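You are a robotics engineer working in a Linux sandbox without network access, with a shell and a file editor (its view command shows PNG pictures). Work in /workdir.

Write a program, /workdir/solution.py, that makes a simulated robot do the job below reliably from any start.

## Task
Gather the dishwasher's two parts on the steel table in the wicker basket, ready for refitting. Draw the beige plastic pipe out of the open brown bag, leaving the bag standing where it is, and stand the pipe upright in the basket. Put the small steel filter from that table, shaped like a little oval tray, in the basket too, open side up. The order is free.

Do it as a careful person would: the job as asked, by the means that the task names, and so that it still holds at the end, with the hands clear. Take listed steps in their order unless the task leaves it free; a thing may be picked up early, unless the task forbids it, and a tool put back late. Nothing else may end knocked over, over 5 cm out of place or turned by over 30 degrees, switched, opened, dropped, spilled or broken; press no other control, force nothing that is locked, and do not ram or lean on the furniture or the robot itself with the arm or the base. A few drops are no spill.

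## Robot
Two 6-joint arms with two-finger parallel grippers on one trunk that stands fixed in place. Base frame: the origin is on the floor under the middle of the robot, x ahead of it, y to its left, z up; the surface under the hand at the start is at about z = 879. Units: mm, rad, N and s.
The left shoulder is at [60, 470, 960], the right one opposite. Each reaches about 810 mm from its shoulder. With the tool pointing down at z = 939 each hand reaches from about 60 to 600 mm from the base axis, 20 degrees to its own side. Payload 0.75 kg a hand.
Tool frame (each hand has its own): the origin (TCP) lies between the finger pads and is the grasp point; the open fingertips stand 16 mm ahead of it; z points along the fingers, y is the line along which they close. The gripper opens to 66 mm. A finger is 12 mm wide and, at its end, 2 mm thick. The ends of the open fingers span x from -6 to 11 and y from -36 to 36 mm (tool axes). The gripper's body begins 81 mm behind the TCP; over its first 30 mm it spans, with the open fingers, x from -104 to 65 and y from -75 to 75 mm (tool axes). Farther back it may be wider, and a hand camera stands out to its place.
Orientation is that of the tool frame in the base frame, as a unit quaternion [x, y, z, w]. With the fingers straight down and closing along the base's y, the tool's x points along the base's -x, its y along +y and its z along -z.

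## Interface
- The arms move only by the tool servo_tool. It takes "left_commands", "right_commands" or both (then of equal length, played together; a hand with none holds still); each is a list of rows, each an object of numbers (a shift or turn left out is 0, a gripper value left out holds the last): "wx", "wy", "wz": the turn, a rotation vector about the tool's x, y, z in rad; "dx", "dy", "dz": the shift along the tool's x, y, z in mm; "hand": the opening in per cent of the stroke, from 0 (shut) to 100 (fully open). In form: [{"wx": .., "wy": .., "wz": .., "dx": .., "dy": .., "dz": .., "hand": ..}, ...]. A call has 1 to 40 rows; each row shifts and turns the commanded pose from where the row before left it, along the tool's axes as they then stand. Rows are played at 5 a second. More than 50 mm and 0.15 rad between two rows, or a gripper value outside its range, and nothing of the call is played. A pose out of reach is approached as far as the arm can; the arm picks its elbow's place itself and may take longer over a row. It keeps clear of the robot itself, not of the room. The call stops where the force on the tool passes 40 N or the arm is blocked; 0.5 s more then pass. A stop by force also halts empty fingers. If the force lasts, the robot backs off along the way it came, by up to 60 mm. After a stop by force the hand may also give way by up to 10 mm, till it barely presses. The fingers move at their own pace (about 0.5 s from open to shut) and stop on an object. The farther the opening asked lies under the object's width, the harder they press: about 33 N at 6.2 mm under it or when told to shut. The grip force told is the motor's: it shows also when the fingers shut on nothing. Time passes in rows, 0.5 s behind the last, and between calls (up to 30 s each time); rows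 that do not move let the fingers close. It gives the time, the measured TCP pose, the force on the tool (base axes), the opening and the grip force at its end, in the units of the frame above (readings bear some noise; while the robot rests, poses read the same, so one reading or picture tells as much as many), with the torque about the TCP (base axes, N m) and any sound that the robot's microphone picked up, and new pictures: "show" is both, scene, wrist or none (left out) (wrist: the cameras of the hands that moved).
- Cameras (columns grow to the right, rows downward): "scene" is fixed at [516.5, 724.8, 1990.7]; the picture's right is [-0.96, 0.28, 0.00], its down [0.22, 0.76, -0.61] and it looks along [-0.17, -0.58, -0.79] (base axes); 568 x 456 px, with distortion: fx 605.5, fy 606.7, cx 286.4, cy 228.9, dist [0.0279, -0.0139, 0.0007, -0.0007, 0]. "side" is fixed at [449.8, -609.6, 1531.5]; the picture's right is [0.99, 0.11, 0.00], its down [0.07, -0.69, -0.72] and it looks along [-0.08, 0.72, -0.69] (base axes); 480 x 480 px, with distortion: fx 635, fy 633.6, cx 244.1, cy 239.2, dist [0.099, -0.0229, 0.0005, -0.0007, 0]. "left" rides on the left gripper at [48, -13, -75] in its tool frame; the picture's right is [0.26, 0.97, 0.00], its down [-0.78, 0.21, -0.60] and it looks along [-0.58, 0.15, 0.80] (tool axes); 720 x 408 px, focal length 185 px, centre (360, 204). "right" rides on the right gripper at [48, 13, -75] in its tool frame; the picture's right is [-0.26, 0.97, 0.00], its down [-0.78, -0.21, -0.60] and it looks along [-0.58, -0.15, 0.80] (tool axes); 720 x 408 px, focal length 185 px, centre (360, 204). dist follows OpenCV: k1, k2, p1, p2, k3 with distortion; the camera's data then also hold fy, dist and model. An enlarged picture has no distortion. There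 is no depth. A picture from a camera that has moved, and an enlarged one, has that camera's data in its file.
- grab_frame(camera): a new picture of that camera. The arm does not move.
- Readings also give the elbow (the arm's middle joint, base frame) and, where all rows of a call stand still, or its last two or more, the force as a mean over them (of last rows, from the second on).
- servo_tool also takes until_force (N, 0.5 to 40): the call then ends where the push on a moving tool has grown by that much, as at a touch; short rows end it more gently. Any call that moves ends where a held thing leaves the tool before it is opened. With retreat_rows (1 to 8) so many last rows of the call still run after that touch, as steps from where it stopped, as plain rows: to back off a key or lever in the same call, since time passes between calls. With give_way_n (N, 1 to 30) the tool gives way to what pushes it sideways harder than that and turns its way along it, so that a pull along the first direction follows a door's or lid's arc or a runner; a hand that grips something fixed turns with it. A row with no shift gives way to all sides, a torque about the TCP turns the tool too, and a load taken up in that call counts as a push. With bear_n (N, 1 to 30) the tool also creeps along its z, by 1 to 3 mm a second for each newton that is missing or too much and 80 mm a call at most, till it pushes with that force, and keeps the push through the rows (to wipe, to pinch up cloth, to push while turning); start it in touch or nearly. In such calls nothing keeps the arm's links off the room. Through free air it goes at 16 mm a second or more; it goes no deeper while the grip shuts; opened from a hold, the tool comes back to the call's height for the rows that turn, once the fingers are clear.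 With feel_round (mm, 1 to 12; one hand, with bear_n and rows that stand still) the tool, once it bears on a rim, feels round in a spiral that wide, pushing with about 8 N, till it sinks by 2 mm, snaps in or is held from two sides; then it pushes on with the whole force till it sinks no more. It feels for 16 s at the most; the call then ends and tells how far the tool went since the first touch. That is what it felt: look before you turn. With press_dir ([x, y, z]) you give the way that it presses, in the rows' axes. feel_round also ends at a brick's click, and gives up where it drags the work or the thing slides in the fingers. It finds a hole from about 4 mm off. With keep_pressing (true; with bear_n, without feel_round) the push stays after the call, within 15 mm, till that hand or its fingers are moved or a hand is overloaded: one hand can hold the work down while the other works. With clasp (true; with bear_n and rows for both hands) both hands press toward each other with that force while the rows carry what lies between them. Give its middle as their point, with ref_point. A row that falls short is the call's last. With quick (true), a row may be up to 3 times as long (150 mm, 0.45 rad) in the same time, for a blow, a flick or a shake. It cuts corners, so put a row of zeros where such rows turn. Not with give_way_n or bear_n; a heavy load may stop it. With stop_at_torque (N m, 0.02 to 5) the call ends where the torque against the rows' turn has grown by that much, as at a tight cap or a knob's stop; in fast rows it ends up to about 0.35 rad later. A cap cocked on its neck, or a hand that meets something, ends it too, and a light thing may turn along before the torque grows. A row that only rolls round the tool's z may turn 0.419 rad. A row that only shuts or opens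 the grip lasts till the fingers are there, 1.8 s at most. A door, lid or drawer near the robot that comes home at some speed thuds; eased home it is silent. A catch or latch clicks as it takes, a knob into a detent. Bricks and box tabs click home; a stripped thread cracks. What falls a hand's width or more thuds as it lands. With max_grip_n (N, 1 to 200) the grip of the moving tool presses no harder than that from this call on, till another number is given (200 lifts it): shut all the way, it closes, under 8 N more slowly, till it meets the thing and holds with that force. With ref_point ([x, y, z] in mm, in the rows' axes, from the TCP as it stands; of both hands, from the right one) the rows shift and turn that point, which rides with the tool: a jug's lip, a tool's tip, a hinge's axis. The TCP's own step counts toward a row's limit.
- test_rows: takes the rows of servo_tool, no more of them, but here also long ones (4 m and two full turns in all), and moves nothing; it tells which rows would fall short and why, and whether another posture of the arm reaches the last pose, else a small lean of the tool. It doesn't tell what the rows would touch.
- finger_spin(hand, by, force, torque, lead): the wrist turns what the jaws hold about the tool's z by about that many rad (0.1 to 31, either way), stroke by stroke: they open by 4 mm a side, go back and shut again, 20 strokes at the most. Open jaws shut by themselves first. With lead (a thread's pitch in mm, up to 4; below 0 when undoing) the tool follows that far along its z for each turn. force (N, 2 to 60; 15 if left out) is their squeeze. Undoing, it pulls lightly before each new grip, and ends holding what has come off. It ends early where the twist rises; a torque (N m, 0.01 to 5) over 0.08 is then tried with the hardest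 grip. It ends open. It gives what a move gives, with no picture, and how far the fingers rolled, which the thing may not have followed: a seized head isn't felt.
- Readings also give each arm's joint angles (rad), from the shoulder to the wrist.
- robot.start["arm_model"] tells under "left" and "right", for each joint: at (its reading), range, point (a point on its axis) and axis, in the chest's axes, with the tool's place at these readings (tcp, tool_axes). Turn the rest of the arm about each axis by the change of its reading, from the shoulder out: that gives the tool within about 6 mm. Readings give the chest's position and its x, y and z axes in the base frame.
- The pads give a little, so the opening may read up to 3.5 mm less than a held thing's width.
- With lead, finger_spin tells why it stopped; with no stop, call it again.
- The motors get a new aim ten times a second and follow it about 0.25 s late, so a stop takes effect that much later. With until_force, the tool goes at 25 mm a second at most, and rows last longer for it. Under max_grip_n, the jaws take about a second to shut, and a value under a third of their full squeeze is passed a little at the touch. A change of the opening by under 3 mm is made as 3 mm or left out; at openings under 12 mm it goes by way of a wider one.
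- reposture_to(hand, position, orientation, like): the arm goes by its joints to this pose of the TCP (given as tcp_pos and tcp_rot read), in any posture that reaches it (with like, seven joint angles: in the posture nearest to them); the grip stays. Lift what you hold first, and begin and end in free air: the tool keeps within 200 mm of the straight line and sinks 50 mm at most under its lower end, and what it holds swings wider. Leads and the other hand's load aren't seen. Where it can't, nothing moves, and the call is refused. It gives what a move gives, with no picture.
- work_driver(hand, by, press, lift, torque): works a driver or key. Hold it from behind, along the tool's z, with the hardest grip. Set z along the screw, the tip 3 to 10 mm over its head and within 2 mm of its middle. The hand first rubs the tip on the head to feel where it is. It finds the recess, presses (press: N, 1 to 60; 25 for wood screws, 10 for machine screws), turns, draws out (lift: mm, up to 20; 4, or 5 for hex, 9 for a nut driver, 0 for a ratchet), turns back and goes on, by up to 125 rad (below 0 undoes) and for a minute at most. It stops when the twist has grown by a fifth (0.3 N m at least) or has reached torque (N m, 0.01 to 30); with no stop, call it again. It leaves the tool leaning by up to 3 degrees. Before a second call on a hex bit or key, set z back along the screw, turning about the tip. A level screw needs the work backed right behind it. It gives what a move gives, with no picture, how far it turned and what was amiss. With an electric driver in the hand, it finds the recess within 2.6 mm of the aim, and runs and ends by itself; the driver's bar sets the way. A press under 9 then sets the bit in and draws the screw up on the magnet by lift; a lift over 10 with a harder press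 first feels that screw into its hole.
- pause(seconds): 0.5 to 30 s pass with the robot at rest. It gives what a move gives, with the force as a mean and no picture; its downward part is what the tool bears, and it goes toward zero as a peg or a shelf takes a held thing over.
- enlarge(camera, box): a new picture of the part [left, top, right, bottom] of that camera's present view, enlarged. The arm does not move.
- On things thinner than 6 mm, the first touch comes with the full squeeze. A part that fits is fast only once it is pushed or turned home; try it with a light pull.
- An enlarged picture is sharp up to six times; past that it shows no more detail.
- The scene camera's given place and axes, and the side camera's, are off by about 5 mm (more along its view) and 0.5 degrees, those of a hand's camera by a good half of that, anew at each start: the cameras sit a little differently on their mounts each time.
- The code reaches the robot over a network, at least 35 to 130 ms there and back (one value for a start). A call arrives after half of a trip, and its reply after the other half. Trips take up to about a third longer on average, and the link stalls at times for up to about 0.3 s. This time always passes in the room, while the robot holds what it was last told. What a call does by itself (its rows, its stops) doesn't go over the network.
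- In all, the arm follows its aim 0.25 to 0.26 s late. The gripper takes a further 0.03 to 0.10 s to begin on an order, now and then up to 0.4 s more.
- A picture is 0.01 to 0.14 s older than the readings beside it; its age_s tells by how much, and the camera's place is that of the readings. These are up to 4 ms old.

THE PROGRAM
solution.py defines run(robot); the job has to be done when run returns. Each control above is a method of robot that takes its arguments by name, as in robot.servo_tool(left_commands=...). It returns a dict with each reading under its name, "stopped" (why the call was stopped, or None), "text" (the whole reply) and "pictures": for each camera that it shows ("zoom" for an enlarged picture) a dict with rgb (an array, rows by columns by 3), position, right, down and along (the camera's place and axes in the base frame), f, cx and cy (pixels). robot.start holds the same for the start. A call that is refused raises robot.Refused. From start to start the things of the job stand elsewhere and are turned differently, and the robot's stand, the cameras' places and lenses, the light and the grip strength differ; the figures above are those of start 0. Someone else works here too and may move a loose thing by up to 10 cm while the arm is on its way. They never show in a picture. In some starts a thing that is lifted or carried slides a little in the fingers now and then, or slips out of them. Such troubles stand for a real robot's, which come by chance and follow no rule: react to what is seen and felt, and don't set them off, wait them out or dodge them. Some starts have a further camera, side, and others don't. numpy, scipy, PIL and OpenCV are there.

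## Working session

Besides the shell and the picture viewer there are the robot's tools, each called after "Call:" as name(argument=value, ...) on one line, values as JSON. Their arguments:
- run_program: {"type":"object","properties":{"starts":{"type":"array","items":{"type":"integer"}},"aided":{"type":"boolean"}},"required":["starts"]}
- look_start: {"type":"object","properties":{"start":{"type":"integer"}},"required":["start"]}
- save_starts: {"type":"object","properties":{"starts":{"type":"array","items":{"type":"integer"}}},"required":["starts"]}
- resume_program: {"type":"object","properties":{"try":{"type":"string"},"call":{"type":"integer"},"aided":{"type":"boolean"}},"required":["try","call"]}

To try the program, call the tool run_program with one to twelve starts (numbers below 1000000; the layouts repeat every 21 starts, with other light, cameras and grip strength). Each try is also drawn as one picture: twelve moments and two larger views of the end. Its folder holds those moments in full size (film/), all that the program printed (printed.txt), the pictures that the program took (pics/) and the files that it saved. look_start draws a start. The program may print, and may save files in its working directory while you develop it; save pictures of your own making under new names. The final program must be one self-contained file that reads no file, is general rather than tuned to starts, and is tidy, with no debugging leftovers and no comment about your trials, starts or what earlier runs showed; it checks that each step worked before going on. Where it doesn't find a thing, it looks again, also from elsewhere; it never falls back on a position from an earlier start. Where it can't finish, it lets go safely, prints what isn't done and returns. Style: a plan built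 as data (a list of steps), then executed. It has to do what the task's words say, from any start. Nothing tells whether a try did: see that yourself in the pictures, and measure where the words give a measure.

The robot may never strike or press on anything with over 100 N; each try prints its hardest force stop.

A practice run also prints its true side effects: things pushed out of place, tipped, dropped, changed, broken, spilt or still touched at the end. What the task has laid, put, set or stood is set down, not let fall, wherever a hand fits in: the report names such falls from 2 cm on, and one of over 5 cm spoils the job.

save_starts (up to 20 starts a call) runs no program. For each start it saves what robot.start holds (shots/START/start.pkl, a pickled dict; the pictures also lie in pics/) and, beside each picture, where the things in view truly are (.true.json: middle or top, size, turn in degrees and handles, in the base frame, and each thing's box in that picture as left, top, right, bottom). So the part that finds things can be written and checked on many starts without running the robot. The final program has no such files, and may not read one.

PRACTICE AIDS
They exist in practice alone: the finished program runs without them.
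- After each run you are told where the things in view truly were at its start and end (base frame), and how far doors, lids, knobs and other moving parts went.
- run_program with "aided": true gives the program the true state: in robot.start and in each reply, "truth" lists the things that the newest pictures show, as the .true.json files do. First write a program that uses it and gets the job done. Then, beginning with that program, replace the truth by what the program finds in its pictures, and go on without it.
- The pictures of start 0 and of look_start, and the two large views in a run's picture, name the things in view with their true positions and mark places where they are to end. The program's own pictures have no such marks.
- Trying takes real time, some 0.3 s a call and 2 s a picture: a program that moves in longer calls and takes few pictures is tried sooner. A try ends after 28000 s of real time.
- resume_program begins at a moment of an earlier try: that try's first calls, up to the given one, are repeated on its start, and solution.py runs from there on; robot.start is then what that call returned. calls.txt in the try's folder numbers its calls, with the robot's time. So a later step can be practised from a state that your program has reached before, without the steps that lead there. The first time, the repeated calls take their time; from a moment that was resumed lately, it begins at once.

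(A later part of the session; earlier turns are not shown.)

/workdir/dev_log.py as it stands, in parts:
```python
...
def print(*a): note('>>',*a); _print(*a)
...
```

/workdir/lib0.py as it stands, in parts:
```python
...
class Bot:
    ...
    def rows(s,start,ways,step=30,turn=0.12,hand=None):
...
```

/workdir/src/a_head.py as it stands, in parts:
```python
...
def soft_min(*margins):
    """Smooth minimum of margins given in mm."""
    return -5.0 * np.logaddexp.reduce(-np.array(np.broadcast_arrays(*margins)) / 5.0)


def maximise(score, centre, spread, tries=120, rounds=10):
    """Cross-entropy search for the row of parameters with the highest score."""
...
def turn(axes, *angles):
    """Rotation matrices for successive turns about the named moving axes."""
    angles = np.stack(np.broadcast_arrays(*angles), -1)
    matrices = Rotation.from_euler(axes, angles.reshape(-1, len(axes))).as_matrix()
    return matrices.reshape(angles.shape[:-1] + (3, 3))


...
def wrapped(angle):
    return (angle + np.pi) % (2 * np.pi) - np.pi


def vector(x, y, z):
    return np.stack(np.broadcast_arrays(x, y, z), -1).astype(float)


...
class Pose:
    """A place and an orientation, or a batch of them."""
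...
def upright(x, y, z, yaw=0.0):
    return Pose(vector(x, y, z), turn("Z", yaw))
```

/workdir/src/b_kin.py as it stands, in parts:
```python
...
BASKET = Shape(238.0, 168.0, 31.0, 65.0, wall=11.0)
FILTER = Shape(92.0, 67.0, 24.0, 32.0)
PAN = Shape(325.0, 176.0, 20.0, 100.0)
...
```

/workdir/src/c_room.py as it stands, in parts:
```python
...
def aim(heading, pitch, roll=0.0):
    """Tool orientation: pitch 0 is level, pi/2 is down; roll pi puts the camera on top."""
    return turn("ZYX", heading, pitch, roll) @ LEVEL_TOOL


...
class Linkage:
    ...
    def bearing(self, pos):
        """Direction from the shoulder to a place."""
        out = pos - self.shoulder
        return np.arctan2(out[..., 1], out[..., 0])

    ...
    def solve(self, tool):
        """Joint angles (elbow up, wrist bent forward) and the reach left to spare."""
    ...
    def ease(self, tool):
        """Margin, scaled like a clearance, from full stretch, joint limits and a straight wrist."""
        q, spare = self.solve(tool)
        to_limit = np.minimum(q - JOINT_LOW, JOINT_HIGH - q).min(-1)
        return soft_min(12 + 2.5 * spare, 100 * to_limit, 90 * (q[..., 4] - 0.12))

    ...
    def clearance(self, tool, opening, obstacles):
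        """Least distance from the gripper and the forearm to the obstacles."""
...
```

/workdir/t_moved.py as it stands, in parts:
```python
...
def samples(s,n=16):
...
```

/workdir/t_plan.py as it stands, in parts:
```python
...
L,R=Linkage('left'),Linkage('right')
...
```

```bash
cd /workdir && cat > t_family.py <<'EOF'
from t_moved import *
def grip(quarter,side,pitch,bank,along,depth,corner):
    across=(FILTER.length if quarter%2 else FILTER.width)/2-1.5
    r=22.5
    pos=vector(along-r*np.sin(corner),side*(across-r*(1-np.cos(corner))),-depth)
    return upright(0.,0.,0.,quarter*np.pi/2)@Pose(pos,turn("ZX",side*corner,bank)@aim(0.,pitch))
def best(W,tray,mode):
    obs=[(PAN,W['pan']),(BASKET,W['basket'])]; out=[]
    for quarter in range(4):
        swing=wrapped(tray.yaw+quarter*np.pi/2-L.bearing(tray.pos))
        straight=(FILTER.width if quarter%2 else FILTER.length)/2-FILTER.corner
        for side in(-1,1) if abs(swing)<2 else ():
            def un(rows):
                p,b,a,d=rows.T; a=np.clip(a,-straight-(20 if mode==2 else 0),0)*(mode>0)
                return p,np.clip(b,-.3,.3),np.maximum(a,-straight),np.clip(d,3,9) if mode else 9+0*d,np.maximum(-straight-a,0)/22.5
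            def score(rows):
                p,b,a,d,c=un(rows); tool=tray@grip(quarter,side,p,b,a,d,c)
                return soft_min(L.ease(tool),L.clearance(tool,33.,obs)-3,24)-4*(b/.15)**2-.3*(9-d)+.05*a-2*c
            row,v=maximise(score,[1,0,-10,6],[.25,.08,12,3],60,10); u=[x[0] for x in un(row[None])]; tool=tray@grip(quarter,side,*u)
            out.append((v,L.clearance(tool,33.,obs),L.solve(tool)[1],quarter,side,*u))
    return np.array(max(out)[1:])
if __name__=='__main__':
  for s in (2,14):
    W,T=samples(s); T=[W['filter']]+T+([upright(737.,221.,911.,W['filter'].yaw)] if s==2 else [])
    for t in T:
        b=best(W,t,0)
        if b[0]<9: print(s,t.pos[:2].round(),b[:2].round(),b[4:6],'|',best(W,t,1),'|',best(W,t,2))
EOF
time OMP_NUM_THREADS=1 python3 t_family.py
```

```text
2 [756. 239.] [-4. 35.] [0.55 0.02] | [-3.61 24.89  0.   -1.    0.65  0.02 -2.52  9.    0.  ] | [ 12.92   6.02   0.    -1.     0.87   0.01 -22.     6.9    0.59]
2 [743. 200.] [1. 1.] [ 0.83 -0.06] | [  4.34   2.86   0.     1.     0.88   0.04 -12.18   3.     0.  ] | [  6.46   3.13   0.     1.     0.95  -0.03 -22.     9.     0.16]
2 [737. 205.] [-0.  1.] [0.87 0.  ] | [ 2.1   0.62  0.    1.    0.87  0.04 -0.85  4.24  0.  ] | [  7.8    6.07   0.     1.     0.97  -0.03 -22.     8.35   0.25]
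2 [747. 201.] [0. 0.] [ 0.81 -0.06] | [  3.13   1.89   0.     1.     0.87   0.04 -12.96   3.     0.  ] | [  6.03   5.37   0.     1.     0.9    0.02 -22.     3.26   0.1 ]
2 [765. 267.] [-1.  7.] [0.77 0.03] | [-0.27  4.75  0.   -1.    0.8   0.04 -3.    9.    0.  ] | [-0.27  4.45  0.   -1.    0.8   0.04 -2.87  9.    0.  ]
2 [734. 243.] [-3.  7.] [0.89 0.04] | [ -1.34  41.51   0.    -1.     0.82  -0.03 -22.     9.     0.  ] | [ 16.26   6.17   0.    -1.     1.     0.09 -22.     7.78   0.84]
2 [737. 273.] [1. 1.] [0.97 0.07] | [ 1.74  0.84  0.   -1.    0.97  0.08 -0.79  7.17  0.  ] | [ 2.    0.25  0.   -1.    0.97  0.08  0.    6.77  0.  ]
2 [754. 217.] [-4. 33.] [0.5  0.02] | [-4.28 32.86  0.   -1.    0.51  0.02 -0.17  9.    0.  ] | [  6.28   4.57   0.     1.     0.86  -0.06 -22.     5.67   0.51]
2 [739. 261.] [5. 3.] [ 0.93 -0.02] | [ 7.58  3.92  0.   -1.    0.91  0.02  0.    3.    0.  ] | [  9.03   3.55   0.    -1.     0.97   0.05 -11.1    3.     0.  ]
2 [765. 262.] [1. 0.] [ 0.8  -0.07] | [  3.64   1.43   0.    -1.     0.87   0.03 -14.48   3.     0.  ] | [ 3.21  1.7   0.   -1.    0.84  0.02 -9.44  3.    0.  ]
2 [746. 248.] [1. 6.] [ 0.85 -0.09] | [  2.3   24.42   0.    -1.     0.87  -0.04 -22.     9.     0.  ] | [  8.79   5.3    0.    -1.     0.99  -0.01 -22.     7.43   0.12]
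2 [737. 221.] [-4. 71.] [0.24 0.01] | [-3.94 71.09  0.   -1.    0.23  0.01  0.    9.    0.  ] | [  6.05   5.26   0.     1.     0.94  -0.03 -22.     9.     0.57]
real	0m17.638s
user	0m15.708s
sys	0m1.731s
```

```bash
cd /workdir && ls && cat build.sh && wc -l src/* && cat src/a_head.py src/b_kin.py src/c_room.py
```

```text
build.sh
calls.py
chan.py
chk.py
data.py
dev_log.py
e1.py
e2.py
e3.py
e4.py
e5.py
e6.py
gaps.py
lib0.py
marks.py
mont.py
moved.npy
moves.py
old
pics
rep.py
runs
shots
show.py
slide.py
solution.py
src
start0
summ.py
t.py
t2.py
t_dim.py
t_family.py
t_held.py
t_held2.py
t_moved.py
t_pipe.py
t_pipe0.py
t_plan.py
t_plan2.py
t_plan3.py
t_show.py
t_sum.py
t_tr.py
t_tr2.py
t_vis.py
t_wrist.py
view
vis0.py
#!/bin/bash
cat src/a_head.py src/b_kin.py src/c_room.py src/d_plan.py src/e_arm.py src/f_vis.py src/g_job.py > solution.py
if [ "$1" != final ]; then echo "DROP_SIDE=${1:-False}" >> solution.py; cat dev_log.py >> solution.py; fi
python3 -c "import ast;ast.parse(open('solution.py').read())" && wc -l solution.py
  103 src/a_head.py
   72 src/b_kin.py
  103 src/c_room.py
  135 src/d_plan.py
  142 src/e_arm.py
  319 src/f_vis.py
  472 src/g_job.py
 1346 total
"""Gather the dishwasher's filter and overflow pipe in the wicker basket.

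The left hand pinches the filter by a wall and sets it down in the basket. The
right hand then takes the pipe by its cap, draws it straight out of the bag and
stands it beside the filter. Units: mm, rad, N; places are in the base frame.
"""
from contextlib import suppress
from copy import copy
from dataclasses import dataclass
from functools import lru_cache
from itertools import tee
from typing import Callable

import cv2
import numpy as np
from scipy.spatial.transform import Rotation

UP = np.array([0.0, 0.0, 1.0])
TABLE = 879.0


class Setback(Exception):
    """A step did not work as planned."""


# ---------------------------------------------------------------- helpers

def soft_min(*margins):
    """Smooth minimum of margins given in mm."""
    return -5.0 * np.logaddexp.reduce(-np.array(np.broadcast_arrays(*margins)) / 5.0)


def maximise(score, centre, spread, tries=120, rounds=10):
    """Cross-entropy search for the row of parameters with the highest score."""
    rng = np.random.default_rng(0)
    best, top = np.array(centre, float), -np.inf
    mean, cov = best, np.diag(np.square(spread))
    for _ in range(rounds):
        rows = np.vstack([best, rng.multivariate_normal(mean, cov, tries, method="svd")])
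        values = score(rows)
        order = np.argsort(-values)[:tries // 6]
        best, top = rows[order[0]], values[order[0]]
        step = rows[order] - mean
        cov = 0.25 * cov + 0.75 * step.T @ step / len(step)
        mean = rows[order].mean(0)
    return best, top


def turn(axes, *angles):
    """Rotation matrices for successive turns about the named moving axes."""
    angles = np.stack(np.broadcast_arrays(*angles), -1)
    matrices = Rotation.from_euler(axes, angles.reshape(-1, len(axes))).as_matrix()
    return matrices.reshape(angles.shape[:-1] + (3, 3))


def unit(vectors):
    return vectors / (np.linalg.norm(vectors, axis=-1, keepdims=True) + 1e-9)


def wrapped(angle):
    return (angle + np.pi) % (2 * np.pi) - np.pi


def vector(x, y, z):
    return np.stack(np.broadcast_arrays(x, y, z), -1).astype(float)


@dataclass
class Pose:
    """A place and an orientation, or a batch of them."""
    pos: np.ndarray
    rot: np.ndarray

    def __matmul__(self, other):
        return Pose(self.pos + (self.rot @ other.pos[..., None])[..., 0], self.rot @ other.rot)

    def inverse(self):
        back = np.swapaxes(self.rot, -1, -2)
        return Pose(-(back @ self.pos[..., None])[..., 0], back)

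    def carry(self, points):
        """Points given in this frame, in the frame that the pose is given in."""
        return points @ np.swapaxes(self.rot, -1, -2) + self.pos[..., None, :]

    def moved(self, shift):
        return Pose(self.pos + shift, self.rot)

    @property
    def yaw(self):
        return np.arctan2(self.rot[..., 1, 0], self.rot[..., 0, 0])

    @property
    def tilt(self):
        return np.arccos(np.clip(self.rot[..., 2, 2], -1, 1))

    def righted(self):
        return Pose(self.pos, turn("Z", self.yaw))


def upright(x, y, z, yaw=0.0):
    return Pose(vector(x, y, z), turn("Z", yaw))


# ---------------------------------------------------------------- the things and the room

@dataclass(frozen=True)
class Shape:
    """An upright prism with rounded corners, with its origin in the middle of its top."""
    length: float
    width: float
    corner: float
    height: float = 0.0
    wall: float = 0.0

    def ring(self, count, inset=0.0, depth=0.0):
        """Evenly spaced points round the shape, anticlockwise from above."""
        angle = (np.arange(97) + 0.5) * np.pi / 48
        round_ = np.c_[np.cos(angle), np.sin(angle)]
        centres = np.sign(round_) * (np.array([self.length, self.width]) / 2 - self.corner)
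        line = centres + round_ * (self.corner - inset)
        run = np.r_[0, np.cumsum(np.linalg.norm(np.diff(line, axis=0), axis=1))]
        stations = (np.arange(count) + 0.5) * run[-1] / count
        return vector(np.interp(stations, run, line[:, 0]), np.interp(stations, run, line[:, 1]), -depth)

    def hull(self):
        return np.vstack([self.ring(24), self.ring(24, depth=self.height)])

    def across(self, pose, points):
        """Signed distance of points from the outline, along the shape's top."""
        local = (points - pose.pos) @ pose.rot
        x = np.abs(local[..., 0]) - (self.length / 2 - self.corner)
        y = np.abs(local[..., 1]) - (self.width / 2 - self.corner)
        return np.hypot(np.maximum(x, 0), np.maximum(y, 0)) + np.minimum(np.maximum(x, y), 0) - self.corner

    def distance(self, pose, points):
        across, up = self.across(pose, points), (points - pose.pos) @ pose.rot[:, 2]
        if self.wall:
            across = np.maximum(across, -self.wall - across)
        up = np.maximum(up, -self.height - up)
        return np.hypot(np.maximum(across, 0), np.maximum(up, 0)) + np.minimum(np.maximum(across, up), 0)


BASKET = Shape(238.0, 168.0, 31.0, 65.0, wall=11.0)
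FILTER = Shape(92.0, 67.0, 24.0, 32.0)
PAN = Shape(325.0, 176.0, 20.0, 100.0)
BAG = Shape(91.0, 64.0, 10.0, 138.0)
PIPE = Shape(40.0, 40.0, 20.0, 172.0)
HOOD = Shape(800.0, 800.0, 1.0, 600.0)
RACK = Shape(600.0, 600.0, 1.0, 90.0)
BASKET_FLOOR, BAG_FLOOR, HOOD_EDGE = 4.0, 3.0, 1295.0
PIPE_OVER_BAG = BAG_FLOOR + PIPE.height - BAG.height
WORK_X, WORK_Y = (270.0, 790.0), (-300.0, 420.0)


def dishwasher(bag):
    """Keep-out zones for the raised hood and its rack, which lie to the right of the bag."""
    side = min(-195.0, bag.pos[1] - 45)
    return [(HOOD, upright(280 + HOOD.length / 2, side - HOOD.width / 2, HOOD_EDGE + HOOD.height)),
            (RACK, upright(320 + RACK.length / 2, side - 70 - RACK.width / 2, TABLE + RACK.height))]


def in_basket(basket, shape, x, y):
    """Top of a thing that stands on the basket's floor at x, y from its middle."""
    return basket.pos + vector(x, y, BASKET_FLOOR + shape.height - BASKET.height) @ basket.rot.T


def foot(pipe):
    return pipe.pos - PIPE.height * pipe.rot[..., 2]


def wall_gap(basket, points):
    """How far points lie inside the basket's wall."""
    return -BASKET.wall - BASKET.across(basket, points)


# ---------------------------------------------------------------- the shape of an arm

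UPPER_ARM = np.array([60.0, 0.0, 300.0])
FOREARM, HAND_LENGTH, FULL_REACH, FULL_OPENING = 300.0, 200.0, 604.0, 66.0
JOINT_LOW = np.array([-3.05, -1.81, 0.04, -3.05, -1.83, -3.05])
JOINT_HIGH = np.array([3.05, 1.22, 3.10, 3.05, 2.19, 3.05])
LEVEL_TOOL = turn("Y", np.pi / 2)


def aim(heading, pitch, roll=0.0):
    """Tool orientation: pitch 0 is level, pi/2 is down; roll pi puts the camera on top."""
    return turn("ZYX", heading, pitch, roll) @ LEVEL_TOOL


def box_edges(xs, ys, zs, step=11.0):
    """Points along the edges of a box."""
    lines = [np.linspace(*ends, int((ends[1] - ends[0]) / step) + 2) for ends in (xs, ys, zs)]
    grid = np.stack(np.meshgrid(*lines), -1).reshape(-1, 3)
    return grid[sum(np.isin(grid[:, i], ends) for i, ends in enumerate((xs, ys, zs))) >= 2]


class Linkage:
    """Kinematics of one arm. `skew` and `shift` take the hand as the motors tell it to where it truly is."""

    def __init__(self, hand):
        self.hand, self.side = hand, {"left": -1.0, "right": 1.0}[hand]
        self.shoulder = np.array([60.0, -470.0 * self.side, 960.0])
        self.skew, self.shift = np.eye(3), np.zeros(3)

    def bearing(self, pos):
        """Direction from the shoulder to a place."""
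        out = pos - self.shoulder
        return np.arctan2(out[..., 1], out[..., 0])

    def chain(self, q):
        """The tool pose as the motors tell it, the wrist and the elbow, for six joint angles."""
        waist, shoulder, elbow, twist, bend, roll = np.moveaxis(q, -1, 0)
        joint = self.shoulder + turn("ZY", self.side * waist, shoulder) @ UPPER_ARM
        forearm = turn("ZY", self.side * waist, shoulder + elbow - np.pi / 2)
        rot = forearm @ turn("XYX", self.side * twist, bend, self.side * roll) @ LEVEL_TOOL
        wrist = joint + FOREARM * forearm[..., 0]
        return Pose(wrist + HAND_LENGTH * rot[..., 2], rot), wrist, joint

    def pose(self, q):
        told = self.chain(q)[0]
        return Pose(told.pos + self.shift, self.skew @ told.rot)

    def solve(self, tool):
        """Joint angles (elbow up, wrist bent forward) and the reach left to spare."""
        rot, upper = self.skew.T @ tool.rot, np.linalg.norm(UPPER_ARM)
        wrist = tool.pos - self.shift - HAND_LENGTH * rot[..., 2]
        waist, out = self.bearing(wrist), wrist - self.shoulder
        reach, rise = np.linalg.norm(out, axis=-1), np.arctan2(out[..., 2], np.hypot(out[..., 0], out[..., 1]))
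        span = np.clip(reach, 60.0, FULL_REACH + 1)
        above = np.arccos((upper**2 + span**2 - FOREARM**2) / (2 * upper * span))
        below = np.arccos((FOREARM**2 + span**2 - upper**2) / (2 * FOREARM * span))
        shoulder = np.arctan2(UPPER_ARM[2], UPPER_ARM[0]) - rise - above
        m = np.swapaxes(turn("ZY", waist, below - rise), -1, -2) @ rot @ LEVEL_TOOL.T
        q = [self.side * waist, shoulder, below - rise - shoulder + np.pi / 2,
             self.side * np.arctan2(m[..., 1, 0], -m[..., 2, 0]), np.arccos(np.clip(m[..., 0, 0], -1, 1)),
             self.side * np.arctan2(m[..., 0, 1], m[..., 0, 2])]
        return np.stack(q, -1), FULL_REACH - reach

    def folded(self, heading, radius=330.0, z=1090.0, pitch=0.7):
        """A posture with the hand straight ahead of the shoulder, above all that is on the table."""
        pos = vector(*(self.shoulder[:2] + radius * np.array([np.cos(heading), np.sin(heading)])), z)
        return self.solve(Pose(pos + self.shift, self.skew @ aim(heading, pitch)))[0]

    def raised(self, tool, rise):
        """The pose that much higher, leaning outward as far as the reach demands."""
        heading = self.bearing(tool.pos)
        poses = Pose(tool.pos + rise * UP, turn("ZYZ", heading, -0.025 * np.arange(30), -heading) @ tool.rot)
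        return Pose(poses.pos, poses.rot[np.minimum(self.solve(poses)[1], 2.0).argmax()])

    def ease(self, tool):
        """Margin, scaled like a clearance, from full stretch, joint limits and a straight wrist."""
        q, spare = self.solve(tool)
        to_limit = np.minimum(q - JOINT_LOW, JOINT_HIGH - q).min(-1)
        return soft_min(12 + 2.5 * spare, 100 * to_limit, 90 * (q[..., 4] - 0.12))

    @lru_cache
    def parts(self, opening):
        """The gripper in its tool frame, as convex sets of points: two fingers, then the body."""
        z = np.linspace(16, -80, 11)
        half, inner, outer = (np.interp(-z, [-16, 15, 42, 58, 80], size) for size in
                              ([6, 16, 26, 27, 21], [0, 2, 4, 6, 6], [2, 13, 25, 27, 28]))
        fingers = [np.vstack([vector(edge * half, side * (opening / 2 + face), z)
                              for edge in (-1, 1) for face in (inner, outer)]) for side in (-1, 1)]
        lens = 13 * self.side
        return fingers + [box_edges((-20, 20), (-76, 76), (-100, -72)),
                          box_edges((-114, -62), (-22, 22), (-140, -98)),
                          box_edges((39, 61), (lens - 11, lens + 11), (-87, -65)),
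                          box_edges((-34, 30), (-30, 30), (-230, -100), step=25.0)]

    def clearance(self, tool, opening, obstacles):
        """Least distance from the gripper and the forearm to the obstacles."""
        points = tool.carry(np.vstack(self.parts(opening)))
        _, wrist, elbow = self.chain(self.solve(tool)[0])
        forearm = elbow[..., None, :] + np.linspace(0, 1, 6)[:, None] * (wrist - elbow)[..., None, :]
        return np.min([np.minimum(shape.distance(pose, points).min(-1), shape.distance(pose, forearm).min(-1) - 35)
                       for shape, pose in obstacles], axis=0)
```

```bash
cd /workdir && cat src/d_plan.py
```

```text
# ---------------------------------------------------------------- choosing grips and places
# A grip is the tool's pose in the frame of the thing that it holds.

PINCH_DEPTH, PINCH_OPENING, RELEASE_OPENING = 9.0, 33.0, 20.0
DRAW_OUT, OVER_RIM, STAND_OFF, PIPE_REACH = BAG.height + 20.0, BASKET.height + 20.0, 65.0, 785.0


def filter_grip(quarter, side, pitch, bank=0.0):
    """The tool heads along a wall of the filter, with that wall between its fingers."""
    across = (FILTER.length if quarter % 2 else FILTER.width) / 2 - 1.5
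    heading = quarter * np.pi / 2
    return Pose(turn("Z", heading) @ [0.0, side * across, -PINCH_DEPTH], turn("ZX", heading, bank) @ aim(0.0, pitch))


def filter_placement(arm, basket, grip, x, y, swing, lean):
    """Pose of the held filter on the basket's floor, leaning a little if that helps the reach."""
    spot = in_basket(basket, FILTER, x, y)
    closing = np.arctan2(-grip.rot[..., 0, 1], grip.rot[..., 1, 1])
    return Pose(spot + UP * (np.abs(np.sin(lean)) * 38)[..., None],
                turn("ZYZ", arm.bearing(spot) + swing, -lean, -closing))


def placement_margin(arm, basket, grip, obstacles, x, y, swing, lean):
    """How safely the filter goes down there, and how much room it leaves where the other arm can stand the pipe."""
    pose = filter_placement(arm, basket, grip, x, y, swing, lean)
    tool = pose @ grip
    spots = in_basket(basket, FILTER, *np.mgrid[-80:81:16, -45:46:15].reshape(2, -1))
    good = np.minimum(wall_gap(basket, spots) - PIPE.corner,
                      2 * (PIPE_REACH - np.linalg.norm(spots - Linkage("right").shoulder + 140 * UP, axis=1)))
    room = np.minimum(good, FILTER.across(Pose(pose.pos[:, None], pose.rot), spots) - PIPE.corner).max(-1)
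    return soft_min(arm.ease(tool), arm.clearance(tool, RELEASE_OPENING, obstacles), room,
                    wall_gap(basket, pose.carry(FILTER.ring(16))).min(-1)) - 5 * (lean / 0.25)**2


def plan_filter_grip(arm, tray, basket, obstacles):
    """Quarter, side, pitch and bank of the grip that suits both taking the filter and putting it in the basket."""
    options = []
    for quarter in range(4):
        swing = wrapped(tray.yaw + quarter * np.pi / 2 - arm.bearing(tray.pos))
        for side in (-1, 1) if abs(swing) < 2.0 else ():
            def score(rows):
                pitch, bank = rows[:, :2].T
                tool = tray @ filter_grip(quarter, side, pitch, bank)
                take = soft_min(arm.ease(tool), arm.clearance(tool, PINCH_OPENING, obstacles) - 3)
                put = placement_margin(arm, basket, filter_grip(quarter, side, pitch), obstacles, *rows[:, 2:].T)
                awkward = 3 * (pitch - 1.35)**2 + 4 * (bank / 0.15)**2 + 3 * (quarter % 2) + swing**2
                return soft_min(take, put, 100 * (pitch - 0.55), 24) - awkward
            row, value = maximise(score, [1.1, 0, 0, 0, 0, 0], [0.25, 0.08, 30, 15, 0.4, 0.1], rounds=12)
            options.append((value, quarter, side, *row[:2]))
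    return max(options)[1:]


def plan_filter_place(arm, grip, basket, obstacles):
    """Pose in which to set the held filter down."""
    row, _ = max((maximise(lambda rows: placement_margin(arm, basket, grip, obstacles, *rows.T),
                           [x, 0, 0, 0], [25, 18, 0.5, 0.1]) for x in (-35, 35)), key=lambda option: option[1])
    return filter_placement(arm, basket, grip, *row)


def pipe_grip(pitch):
    """The tool holds the cap from the side, with its camera on top, as low as the bag's rim allows."""
    return Pose(vector(0.0, 0.0, -np.interp(pitch, [0.1, 0.3], [11.0, 15.0])), aim(0.0, pitch, np.pi))


def at_pipe(arm, cap, swing, grip):
    """Tool pose for an upright pipe, heading by `swing` off the line from the shoulder."""
    return Pose(cap, turn("Z", arm.bearing(cap) + swing)) @ grip


def backed_off(tool, distance=STAND_OFF, rise=15.0):
    return tool.moved(-distance * tool.rot[..., 2] + rise * UP)


def pipe_margin(arm, tool, rise, obstacles, tight=0.0):
    """How safely the hand gets to this pose from the side and rises from it, its wrist twisted one way only."""
    poses = (tool, backed_off(tool), tool.moved(rise * UP))
    return soft_min(*map(arm.ease, poses), -100 * arm.solve(tool)[0][..., 3],
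                    *(arm.clearance(pose, FULL_OPENING, obstacles) + allowance
                      for pose, allowance in zip(poses, (tight, 0, 0))))


def standing_margin(arm, grip, basket, tray, obstacles, x, y, swing):
    """How safely the pipe goes down at this spot of the basket."""
    cap = in_basket(basket, PIPE, x, y)
    free = wall_gap(basket, cap) if tray is None else np.minimum(wall_gap(basket, cap), FILTER.across(tray, cap) - 4)
    tool = at_pipe(arm, cap, swing, grip)
    return soft_min(free - PIPE.corner, pipe_margin(arm, tool, OVER_RIM + 5, obstacles), 30) - 2 * swing**2


def best_of_both_ends(score, centre, spread):
    """The best row, whose first number lies along the basket, searched for from both its ends."""
    return max((maximise(score, [x, *centre], [15, *spread], tries=72) for x in (-70, 70)),
               key=lambda option: option[1])[0]


def plan_pipe_take(arm, cap, basket, tray, obstacles):
    """Tool pose at the cap, at a pitch that also suits standing the pipe in the basket."""
    def score(rows):
        swing, pitch = rows[:, 3:].T
        take = pipe_margin(arm, at_pipe(arm, cap, swing, pipe_grip(pitch)), DRAW_OUT, obstacles, tight=10.0)
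        put = standing_margin(arm, pipe_grip(pitch), basket, tray, obstacles, *rows[:, :3].T)
        return soft_min(take - 2 * swing**2, put) - 4 * (pitch - 0.5)**2
    swing, pitch = best_of_both_ends(score, [0, -0.3, -0.3, 0.3], [25, 0.2, 0.2, 0.15])[3:]
    return at_pipe(arm, cap, swing, pipe_grip(pitch))


def plan_pipe_place(arm, grip, basket, tray, obstacles):
    """Tool pose at which the held pipe stands upright on the basket's floor."""
    x, y, swing = best_of_both_ends(lambda rows: standing_margin(arm, grip, basket, tray, obstacles, *rows.T),
                                    [0, -0.3], [25, 0.2])
    return at_pipe(arm, in_basket(basket, PIPE, x, y), swing, grip)


def plan_outlook(arm, start, stand, obstacles):
    """A posture, close to that for standing the pipe, to which the empty hand can safely swing for a look."""
    def score(rows):
        tool = backed_off(stand, rows[:, :1], rows[:, 1:])
        q = arm.solve(tool)[0]
        way = arm.clearance(arm.pose(np.linspace(start, q, 7)[1:]), FULL_OPENING, obstacles).min(0)
        return (soft_min(way, arm.ease(tool) + 15, 20 - 100 * q[:, 3], 30)
                - 0.08 * np.linalg.norm(rows - [75, 45], axis=1))
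    return arm.solve(backed_off(stand, *maximise(score, [75, 60], [20, 25], tries=48, rounds=6)[0]))[0]


def plan_detour(arm, start, end, grip, bag):
    """A pose as high as the start, from which the held pipe can sink to the end without brushing the bag."""
    def via(rows):
        return end.moved(vector(rows[..., 0], rows[..., 1], start.pos[2] - end.pos[2]))

    def score(rows):
        gap = BAG.across(bag, foot(via(rows) @ grip.inverse())) - PIPE.corner
        return soft_min(gap, 25 + 4 * arm.solve(via(rows))[1], 35) - 0.1 * np.linalg.norm(rows, axis=1)
    return via(maximise(score, [0, 0], [25, 25], tries=72)[0])
```

```bash
cd /workdir && cat src/g_job.py
```

```text
# ---------------------------------------------------------------- the job

PARK_LEFT, LOOK_HEADINGS = 0.8, (-0.6, -0.95, -0.25)


class Job:
    """What is known of the table, and the steps of the plan.

    Cameras and arms all err a little, so every place is reckoned from the basket as it was last surveyed.
    """

    def __init__(self, robot):
        self.robot, readings = robot, dict(robot.start)
        self.left, self.right = Arm(robot, "left", readings), Arm(robot, "right", readings)
        self.cameras = robot.start["pictures"]
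        self.grey = {camera: grey_balance(picture) for camera, picture in self.cameras.items()}
        self.basket = self.bag = self.pan = self.tray = self.pipe = None
        self.surveyor = self.pinch = self.target = None

    # ------------------------------------------------------------ looking

    def fixed_view(self, camera):
        """The table, enlarged, without what the arms and their loads hide."""
        corners = vector(*np.meshgrid(np.add(WORK_X, [-60, 60]), WORK_Y, [TABLE, TABLE + PIPE.height]))
        pixels = np.stack(View(self.cameras[camera], 0.0).project(corners.reshape(-1, 3)), -1)
        box = np.clip([pixels.min(0), pixels.max(0)], 0, self.cameras[camera]["rgb"].shape[1::-1])
        try:
            picture = self.robot.enlarge(camera=camera, box=box.astype(int).ravel().tolist())["pictures"]["zoom"]
        except self.robot.Refused:
            picture = self.robot.grab_frame(camera=camera)["pictures"][camera]
        view = View(picture, self.grey[camera])
        for arm, shape in ((self.left, FILTER), (self.right, PIPE)):
            _, wrist, elbow = arm.chain(arm.joints)
            view.hide(arm.tool.carry(np.vstack(arm.parts(FULL_OPENING))))
            for link in ([arm.shoulder, elbow], [elbow, wrist]):
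                view.hide(np.array(link), 40.0)
            if arm.load is not None:
                view.hide(arm.held.carry(shape.hull()))
        return view

    def hand_view(self, arm):
        """A picture from the hand, levelled by the room's edges, which also tells how the hand truly points."""
        picture = self.robot.grab_frame(camera=arm.hand)["pictures"][arm.hand]
        view = View(picture, self.grey[arm.hand], height_doubt=6.0 if arm.load is None else 0.0)
        mount = arm.chain(arm.joints)[0].inverse() @ view.camera
        view.camera = arm.tool @ mount
        for part in arm.parts(round(arm.opening))[:3]:
            view.hide(arm.tool.carry(part))
        skew = room_skew(view, 3 if arm.levelled else 10)
        if skew is not None:
            arm.skew, arm.levelled = skew @ arm.skew, True
            view.camera = arm.tool @ mount
        return view

    def overlook(self, heading):
        self.left.swing(self.left.folded(heading, z=1130.0, pitch=1.1))
        return self.hand_view(self.left)

    def viewpoints(self):
        """The fixed cameras, then the left hand's camera from several places, each with its name."""
        for camera in ("scene", "side"):
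            if camera in self.cameras:
                yield camera, self.fixed_view(camera)
        for heading in LOOK_HEADINGS if self.right.load is None else ():
            yield "left", self.overlook(heading)

    def find(self, thing, views, expected=None, allowed=None):
        """Search view after view, first where the thing is expected, until a sighting is sure."""
        sightings = []
        for camera, view in views:
            if expected is not None:
                sightings.append((thing.near(view, expected, 24.0), camera, view))
            if thing is not THE_PIPE and not (sightings and sightings[-1][0].trust > thing.sure):
                sightings.append((thing.find(view, allowed), camera, view))
            seen, camera, view = max(sightings, key=lambda sighting: sighting[0].trust)
            if seen.trust > thing.sure:
                break
        if seen.trust < 0.8 * thing.sure:
            raise Setback(f"the {thing.name} is not to be seen")
        return seen.pose, camera, view

    def survey(self):
        """Find the basket afresh, taking along what stands in it; gives the viewpoints for a further search."""
        views, again = tee(self.viewpoints())
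        seen, self.surveyor, _ = self.find(THE_BASKET, views)
        basket = upright(*seen.pos[:2], TABLE + BASKET.height, seen.yaw)
        if self.basket is not None:
            basket = upright(*basket.pos, self.basket.yaw + wrapped(2 * (basket.yaw - self.basket.yaw)) / 2)
            self.tray, self.pipe = (basket @ self.basket.inverse() @ thing if self.holds(thing) else thing
                                    for thing in (self.tray, self.pipe))
        self.basket = basket
        return again

    def locate(self, thing, views, expected=None, allowed=None):
        """Find a thing, and reckon its place from the basket if that shows in the same view."""
        pose, _, view = self.find(thing, views, expected, allowed)
        basket = THE_BASKET.near(view, self.basket, 24.0)
        return pose.moved(self.basket.pos - basket.pose.pos) if basket.match > 0.6 and basket.share > 0.4 else pose

    def holds(self, thing):
        """Whether the middle of a thing lies within the basket's wall."""
        return thing is not None and wall_gap(self.basket, thing.pos) > 10

    def align(self, arm, view, reach=0.0):
        """Correct the arm by the basket in its hand's view; False if the basket is plainly not where it was."""
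        seen = THE_BASKET.near(view, self.basket, reach) if reach else THE_BASKET.track(view, self.basket, 4.0)
        if seen.share > 0.17 and seen.match > 0.6:
            arm.correct(view, self.basket.pos - seen.pose.pos)
        return seen.share < 0.17 or seen.match > 0.45

    def check_basket(self, arm, view):
        """Make sure, before a load is lowered, that nobody has moved the basket."""
        stayed = self.align(arm, view)
        if self.surveyor != "left":
            seen = THE_BASKET.track(self.fixed_view(self.surveyor), self.basket, 6.0)
            if seen.share > 0.35:
                stayed = seen.match > 0.5 and np.linalg.norm(seen.pose.pos - self.basket.pos) < 8
        if not stayed:
            raise Setback("the basket is not where it was")

    def obstacles(self, *more):
        known = [(BASKET, self.basket), (BAG, self.bag), (PAN, self.pan), *more]
        return [(shape, pose) for shape, pose in known if pose is not None]

    # ------------------------------------------------------------ postures

    def fold(self, arm, heading):
        """Draw the hand in toward its shoulder, low enough for the hood, and turn it to a heading."""
        here, radius = arm.bearing(arm.tool.pos), np.hypot(*(arm.tool.pos - arm.shoulder)[:2])
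        if arm is self.right:
            arm.swing(arm.folded(here, radius, 1070.0, 0.9))
        arm.swing(arm.folded(here))
        arm.swing(arm.folded(heading))

    def park_right(self):
        """A heading at which the right arm is out of the scene camera's way."""
        return -0.3 if self.cameras["scene"]["position"][1] > 0 else -0.9

    def turned_over(self, q):
        """The folded posture from which the right hand, camera on top, goes on to q."""
        posture = self.right.folded(q[0], z=1060.0, pitch=0.5)
        posture[5] = 2.9 * np.sign(q[5])
        return posture

    def clear_view(self):
        self.fold(self.left, PARK_LEFT)
        self.fold(self.right, self.park_right())

    def withdraw_left(self):
        arm = self.left
        if arm.tool.pos[2] < 1030:
            arm.move(arm.raised(arm.tool, 1045 - arm.tool.pos[2]), step=15)
        if abs(arm.bearing(arm.tool.pos) - PARK_LEFT) > 0.15:
            arm.swing(arm.folded(np.clip(arm.bearing(arm.tool.pos), -0.6, PARK_LEFT), z=1130.0, pitch=1.1))
            arm.swing(arm.folded(PARK_LEFT))

    def withdraw_right(self):
        arm = self.right
        if arm.load is not None:
            self.lift_pipe()
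        elif arm.tool.rot[2, 0] > 0:
            if arm.opening < FULL_OPENING - 5:
                arm.set_fingers(FULL_OPENING)
            if self.pipe is not None and np.linalg.norm((arm.tool.pos - self.pipe.pos)[:2]) < 90:
                away = backed_off(arm.tool, 60.0, 0.0)
                arm.move(away.moved(UP * np.clip(1095 - away.pos[2], -60, 45)), step=15)
            waist = arm.joints[0]
            arm.swing(self.turned_over(arm.joints))
            arm.swing(arm.folded(waist))
            arm.swing(arm.folded(self.park_right()))

    def withdraw(self):
        self.withdraw_left()
        self.withdraw_right()

    # ------------------------------------------------------------ the filter

    def find_filter(self):
        views, again = tee(self.survey())
        if self.left.load is None:
            expected, self.tray = self.tray, None
            self.tray = self.locate(THE_FILTER, views, expected)
        if self.bag is None:
            self.find_bag(again)

    def filter_is_in(self):
        return self.holds(self.tray) and wall_gap(self.basket, self.tray.carry(FILTER.ring(16))).min() > -6

    def follow_tray(self, view, reach=0.0):
        """Refine the filter's place, and by its height the hand's; False if it is not seen where it was."""
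        seen = THE_FILTER.near(view, self.tray, reach) if reach else THE_FILTER.track(view, self.tray, 4.0)
        found = seen.share > 0.35 and seen.match > 0.58
        if found:
            top = TABLE + FILTER.height + BASKET_FLOOR * self.holds(seen.pose)
            self.left.correct(view, UP * (top - seen.pose.pos[2]))
            self.tray = upright(*seen.pose.pos[:2], top, seen.pose.yaw)
        return found

    def overlook_filter(self):
        """See the basket, the filter and the pan beside it from the left hand."""
        view = self.overlook(np.clip(self.left.bearing(self.tray.pos) - 0.15, -0.9, -0.3))
        self.align(self.left, view, reach=40.0)
        self.follow_tray(view, reach=30.0)
        pan = THE_PAN.find(view, lambda spots: np.minimum(FILTER.across(self.tray, spots),
                                                          BASKET.across(self.basket, spots)) > 70)
        if pan.trust > 0.8 * THE_PAN.sure:
            self.pan = pan.pose

    def reach_for_filter(self):
        """Come over the filter by stages, looking again at each."""
        arm = self.left
        for _ in range(2):
            self.pinch = plan_filter_grip(arm, self.tray, self.basket, self.obstacles((PIPE, self.pipe)))
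            above = arm.raised(self.tray @ filter_grip(*self.pinch), 135)
            if np.linalg.norm(above.pos - arm.tool.pos) < 12:
                break
            arm.swing(arm.solve(above)[0])
            view = self.hand_view(arm)
            self.align(arm, view)
            if not self.follow_tray(view, reach=30.0):
                raise Setback("the filter is not where it was")
        arm.set_fingers(PINCH_OPENING)
        for rise in (64, 37):
            arm.move(arm.raised(self.tray @ filter_grip(*self.pinch), rise), within=4)
            if not self.follow_tray(self.hand_view(arm)):
                raise Setback("the filter is not where it was")

    def pinch_filter(self):
        arm = self.left
        arm.move(arm.raised(self.tray @ filter_grip(*self.pinch), 0), step=10, within=3)
        arm.set_fingers(0.0, force=20.0)
        if not 1.0 < arm.opening < 9.0:
            arm.set_fingers(RELEASE_OPENING)
            raise Setback("the fingers missed the filter's wall")
        arm.load, arm.taken_at, self.tray = filter_grip(*self.pinch[:3]), arm.tool, None
        arm.move(arm.raised(arm.tool, 130), step=15)

    def carry_filter(self):
        """Bring the filter over its spot in the basket, looking again on the way down."""
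        arm = self.left
        self.target = plan_filter_place(arm, arm.load, self.basket, self.obstacles((PIPE, self.pipe)))
        for rise, step in ((120, 25), (OVER_RIM, 12)):
            arm.move(arm.raised(self.target @ arm.load, rise), step=step, within=5)
            view = self.hand_view(arm)
            view.hide(arm.held.carry(FILTER.hull()), 8.0)
            self.check_basket(arm, view)

    def set_filter_down(self):
        arm = self.left
        tool = self.target @ arm.load
        arm.move(arm.raised(tool, 48), step=12, within=5)
        if not arm.touch_down(tool.pos[2] - 20):
            raise Setback("the filter does not come to rest on the basket's floor")
        arm.load, self.tray = None, self.target.righted()
        arm.set_fingers(RELEASE_OPENING)
        arm.move(arm.raised(tool, 80), step=12)
        view = self.hand_view(arm)
        self.align(arm, view)
        if not self.follow_tray(view, reach=16.0):
            raise Setback("the filter is not seen lying in the basket")

    # ------------------------------------------------------------ the pipe

    def find_bag(self, views):
        self.bag = self.locate(THE_BAG, views, self.bag, lambda spots: BASKET.across(self.basket, spots) > 10)
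        self.pipe = upright(*self.bag.pos + PIPE_OVER_BAG * UP)

    def find_pipe(self):
        """The pipe is held, or stands where it was set down, or else is to be sought in the bag."""
        views, again = tee(self.survey())
        if self.holds(self.pipe):
            with suppress(Setback):
                expected, self.pipe = self.pipe, None
                self.pipe = self.locate(THE_PIPE, views, expected)
        if self.right.load is None and not self.pipe_is_in():
            self.find_bag(again)

    def pipe_is_in(self):
        return self.holds(self.pipe)

    def pipe_surroundings(self):
        """The basket, the filter if it lies in it, and all that the right arm must keep clear of."""
        return self.basket, self.tray if self.holds(self.tray) else None, self.obstacles() + dishwasher(self.bag)

    def follow_cap(self, reach=0.0):
        """Refine the place of the pipe and its bag from the hand, and by the cap's height the hand's."""
        view = self.hand_view(self.right)
        seen = THE_CAP.near(view, self.pipe, reach) if reach else THE_CAP.track(view, self.pipe, 4.0)
        if seen.share < 0.5 or seen.match < 0.6:
            raise Setback("the pipe is not where it was")
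        self.pipe = upright(*seen.pose.pos[:2], TABLE + BAG_FLOOR + PIPE.height)
        self.bag = Pose(self.pipe.pos - PIPE_OVER_BAG * UP, self.bag.rot)
        self.right.correct(view, self.pipe.pos - seen.pose.pos)

    def face_pipe(self):
        """Turn the right hand's camera up and bring it to where it sees the cap."""
        arm = self.right
        self.withdraw_left()
        self.target = plan_pipe_take(arm, self.pipe.pos, *self.pipe_surroundings())
        far = arm.solve(backed_off(self.target, 105.0, 55.0))[0]
        for posture in (arm.folded(far[0]), self.turned_over(far), far):
            arm.swing(posture)
        arm.set_fingers(FULL_OPENING)
        self.follow_cap(reach=40.0)

    def preview_basket(self):
        """Look at the basket from where the pipe will be stood, as the pipe will hide it then."""
        arm = self.right
        basket, tray, obstacles = self.pipe_surroundings()
        stand = plan_pipe_place(arm, pipe_grip(np.arcsin(-self.target.rot[2, 2])), basket, tray, obstacles)
        start = arm.goal
        arm.swing(plan_outlook(arm, start, stand, obstacles + [(PIPE, self.pipe)]))
        view = self.hand_view(arm)
        arm.swing(start)
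        shift = arm.shift
        if not self.align(arm, view, reach=40.0):
            raise Setback("the basket is not where it was")
        self.pipe = self.pipe.moved(arm.shift - shift)
        self.follow_cap(reach=10.0)

    def reach_for_pipe(self):
        """Come to the cap from the side by stages, looking again at each."""
        arm = self.right
        self.target = self.pipe.inverse() @ plan_pipe_take(arm, self.pipe.pos, *self.pipe_surroundings())
        for distance, rise, step in ((STAND_OFF, 15.0, 15), (25.0, 4.0, 15), (0.0, 0.0, 10)):
            arm.move(backed_off(self.pipe @ self.target, distance, rise), step=step, within=3.5)
            self.follow_cap()
        if np.linalg.norm((self.pipe @ self.target).pos - arm.tool.pos) > 3.5:
            arm.move(self.pipe @ self.target, step=6, within=3)

    def draw_pipe(self):
        arm = self.right
        arm.set_fingers(0.0, force=15.0)
        if not 28.0 < arm.opening < 45.0:
            raise Setback("the fingers missed the pipe")
        arm.load, arm.taken_at = self.pipe.inverse() @ arm.tool, arm.tool
        self.lift_pipe()

    def lift_pipe(self):
        """Straight up, until the foot is well over the bag's mouth or the arm is at full stretch."""
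        arm = self.right
        rises = np.linspace(0, max(self.bag.pos[2] + 25 - foot(arm.held)[2], 0), 30)[:, None] * UP
        start = arm.pose(arm.goal)
        spare = arm.solve(start.moved(rises))[1]
        arm.move(start.moved(rises[spare >= min(spare[0], -2.0)][-1]), step=10, within=5)

    def measure_load(self):
        """See how the pipe lies in the fingers now; gives the view, with the pipe left out of it."""
        arm = self.right
        view = self.hand_view(arm)
        seen = held_pipe(view.unhidden(), arm.held)
        grip = (seen.pose if seen.match > 0.45 else arm.held).inverse() @ arm.tool
        arm.load = upright(0.0, 0.0, 0.0, -np.arctan2(grip.rot[0, 1], -grip.rot[1, 1])) @ grip
        view.hide(arm.held.carry(PIPE.hull()))
        return view

    def carry_pipe(self):
        """Bring the pipe's foot clear of the bag, then down over its spot in the basket."""
        arm = self.right
        self.measure_load()
        if foot(arm.held)[2] < self.bag.pos[2] + 17:
            self.lift_pipe()
        above = plan_pipe_place(arm, arm.load, *self.pipe_surroundings()).moved(OVER_RIM * UP)
        arm.move(plan_detour(arm, arm.pose(arm.goal), above, arm.load, self.bag), step=20)
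        arm.move(above, step=15, within=5)
        self.check_basket(arm, self.measure_load())
        self.target = plan_pipe_place(arm, arm.load, *self.pipe_surroundings())
        arm.move(self.target.moved(OVER_RIM * UP), step=15, within=5)

    def stand_pipe(self):
        arm = self.right
        arm.move(self.target.moved(24 * UP), step=10, within=3)
        if not arm.touch_down(self.target.pos[2] - 25):
            raise Setback("the pipe does not come to rest on the basket's floor")
        self.measure_load()
        if arm.held.tilt > 0.12 or arm.tool.pos[2] > self.target.pos[2] + 20:
            raise Setback("the pipe would not stand there")
        self.pipe, arm.load = upright(*arm.held.pos), None
        arm.set_fingers(45.0)
        arm.set_fingers(FULL_OPENING)
        arm.move(backed_off(arm.tool), step=12)
        view = self.hand_view(arm)
        self.align(arm, view)
        seen = THE_PIPE.track(view, THE_CAP.near(view, self.pipe, 16.0).pose, 1.5, tilt=0.03)
        if seen.match < 0.4 or seen.pose.tilt > 0.1:
            raise Setback("the pipe is not seen standing")
        self.pipe = upright(*seen.pose.pos)

    # ------------------------------------------------------------ giving up

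    def let_go(self):
        """Put what is still held back where it was taken, and open the fingers there."""
        for arm, opening in ((self.left, RELEASE_OPENING), (self.right, FULL_OPENING)):
            if arm.load is not None:
                arm.move(arm.raised(arm.taken_at, max(arm.tool.pos[2] - arm.taken_at.pos[2], 25)))
                arm.move(arm.taken_at.moved(25 * UP), step=8, within=4)
                arm.touch_down(arm.taken_at.pos[2] - 20)
                arm.load = None
                arm.set_fingers(opening)


# ---------------------------------------------------------------- the plan

@dataclass(frozen=True)
class Step:
    """An action, and the hand that must be empty for it, if any."""
    name: str
    action: Callable
    empty_hand: str = ""


@dataclass(frozen=True)
class Goal:
    """A look that tells whether the goal is reached, and the steps to take for as long as it is not."""
    name: str
    look: Callable
    reached: Callable
    steps: tuple


PLAN = [
    Goal("the filter lies in the basket, open side up", Job.find_filter, Job.filter_is_in, (
        Step("look over the filter", Job.overlook_filter, "left"),
        Step("reach for the filter", Job.reach_for_filter, "left"),
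        Step("pinch the filter and lift it", Job.pinch_filter, "left"),
        Step("carry the filter over the basket", Job.carry_filter),
        Step("set the filter down", Job.set_filter_down))),
    Goal("the pipe stands upright in the basket", Job.find_pipe, Job.pipe_is_in, (
        Step("face the pipe", Job.face_pipe, "right"),
        Step("look into the basket", Job.preview_basket, "right"),
        Step("reach for the pipe", Job.reach_for_pipe, "right"),
        Step("draw the pipe out of the bag", Job.draw_pipe, "right"),
        Step("carry the pipe over the basket", Job.carry_pipe),
        Step("stand the pipe", Job.stand_pipe))),
]
ATTEMPTS = 7


def attempt(name, action, job):
    """Run an action; False, with the reason printed, if it meets a setback."""
    try:
        action(job)
        return True
    except (Setback, job.robot.Refused) as setback:
        print(f"{name}: {setback}")
        return False


def pursue(goal, job):
    """Look, act and withdraw until the goal is seen to be reached; after a setback, begin with a new look."""
    for _ in range(ATTEMPTS):
        if attempt("look", goal.look, job):
            if goal.reached(job):
                return
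            for step in goal.steps:
                skipped = step.empty_hand and getattr(job, step.empty_hand).load is not None
                if not skipped and not attempt(step.name, step.action, job):
                    break
        attempt("withdraw", Job.withdraw, job)
    attempt("let go", Job.let_go, job)
    attempt("withdraw", Job.withdraw, job)


def run(robot):
    job = Job(robot)
    attempt("clear the view", Job.clear_view, job)
    for goal in PLAN:
        pursue(goal, job)
    for goal in PLAN:
        done = attempt("last look", goal.look, job) and goal.reached(job)
        print(("Done: " if done else "NOT DONE: ") + goal.name)
    attempt("withdraw", Job.withdraw, job)
```

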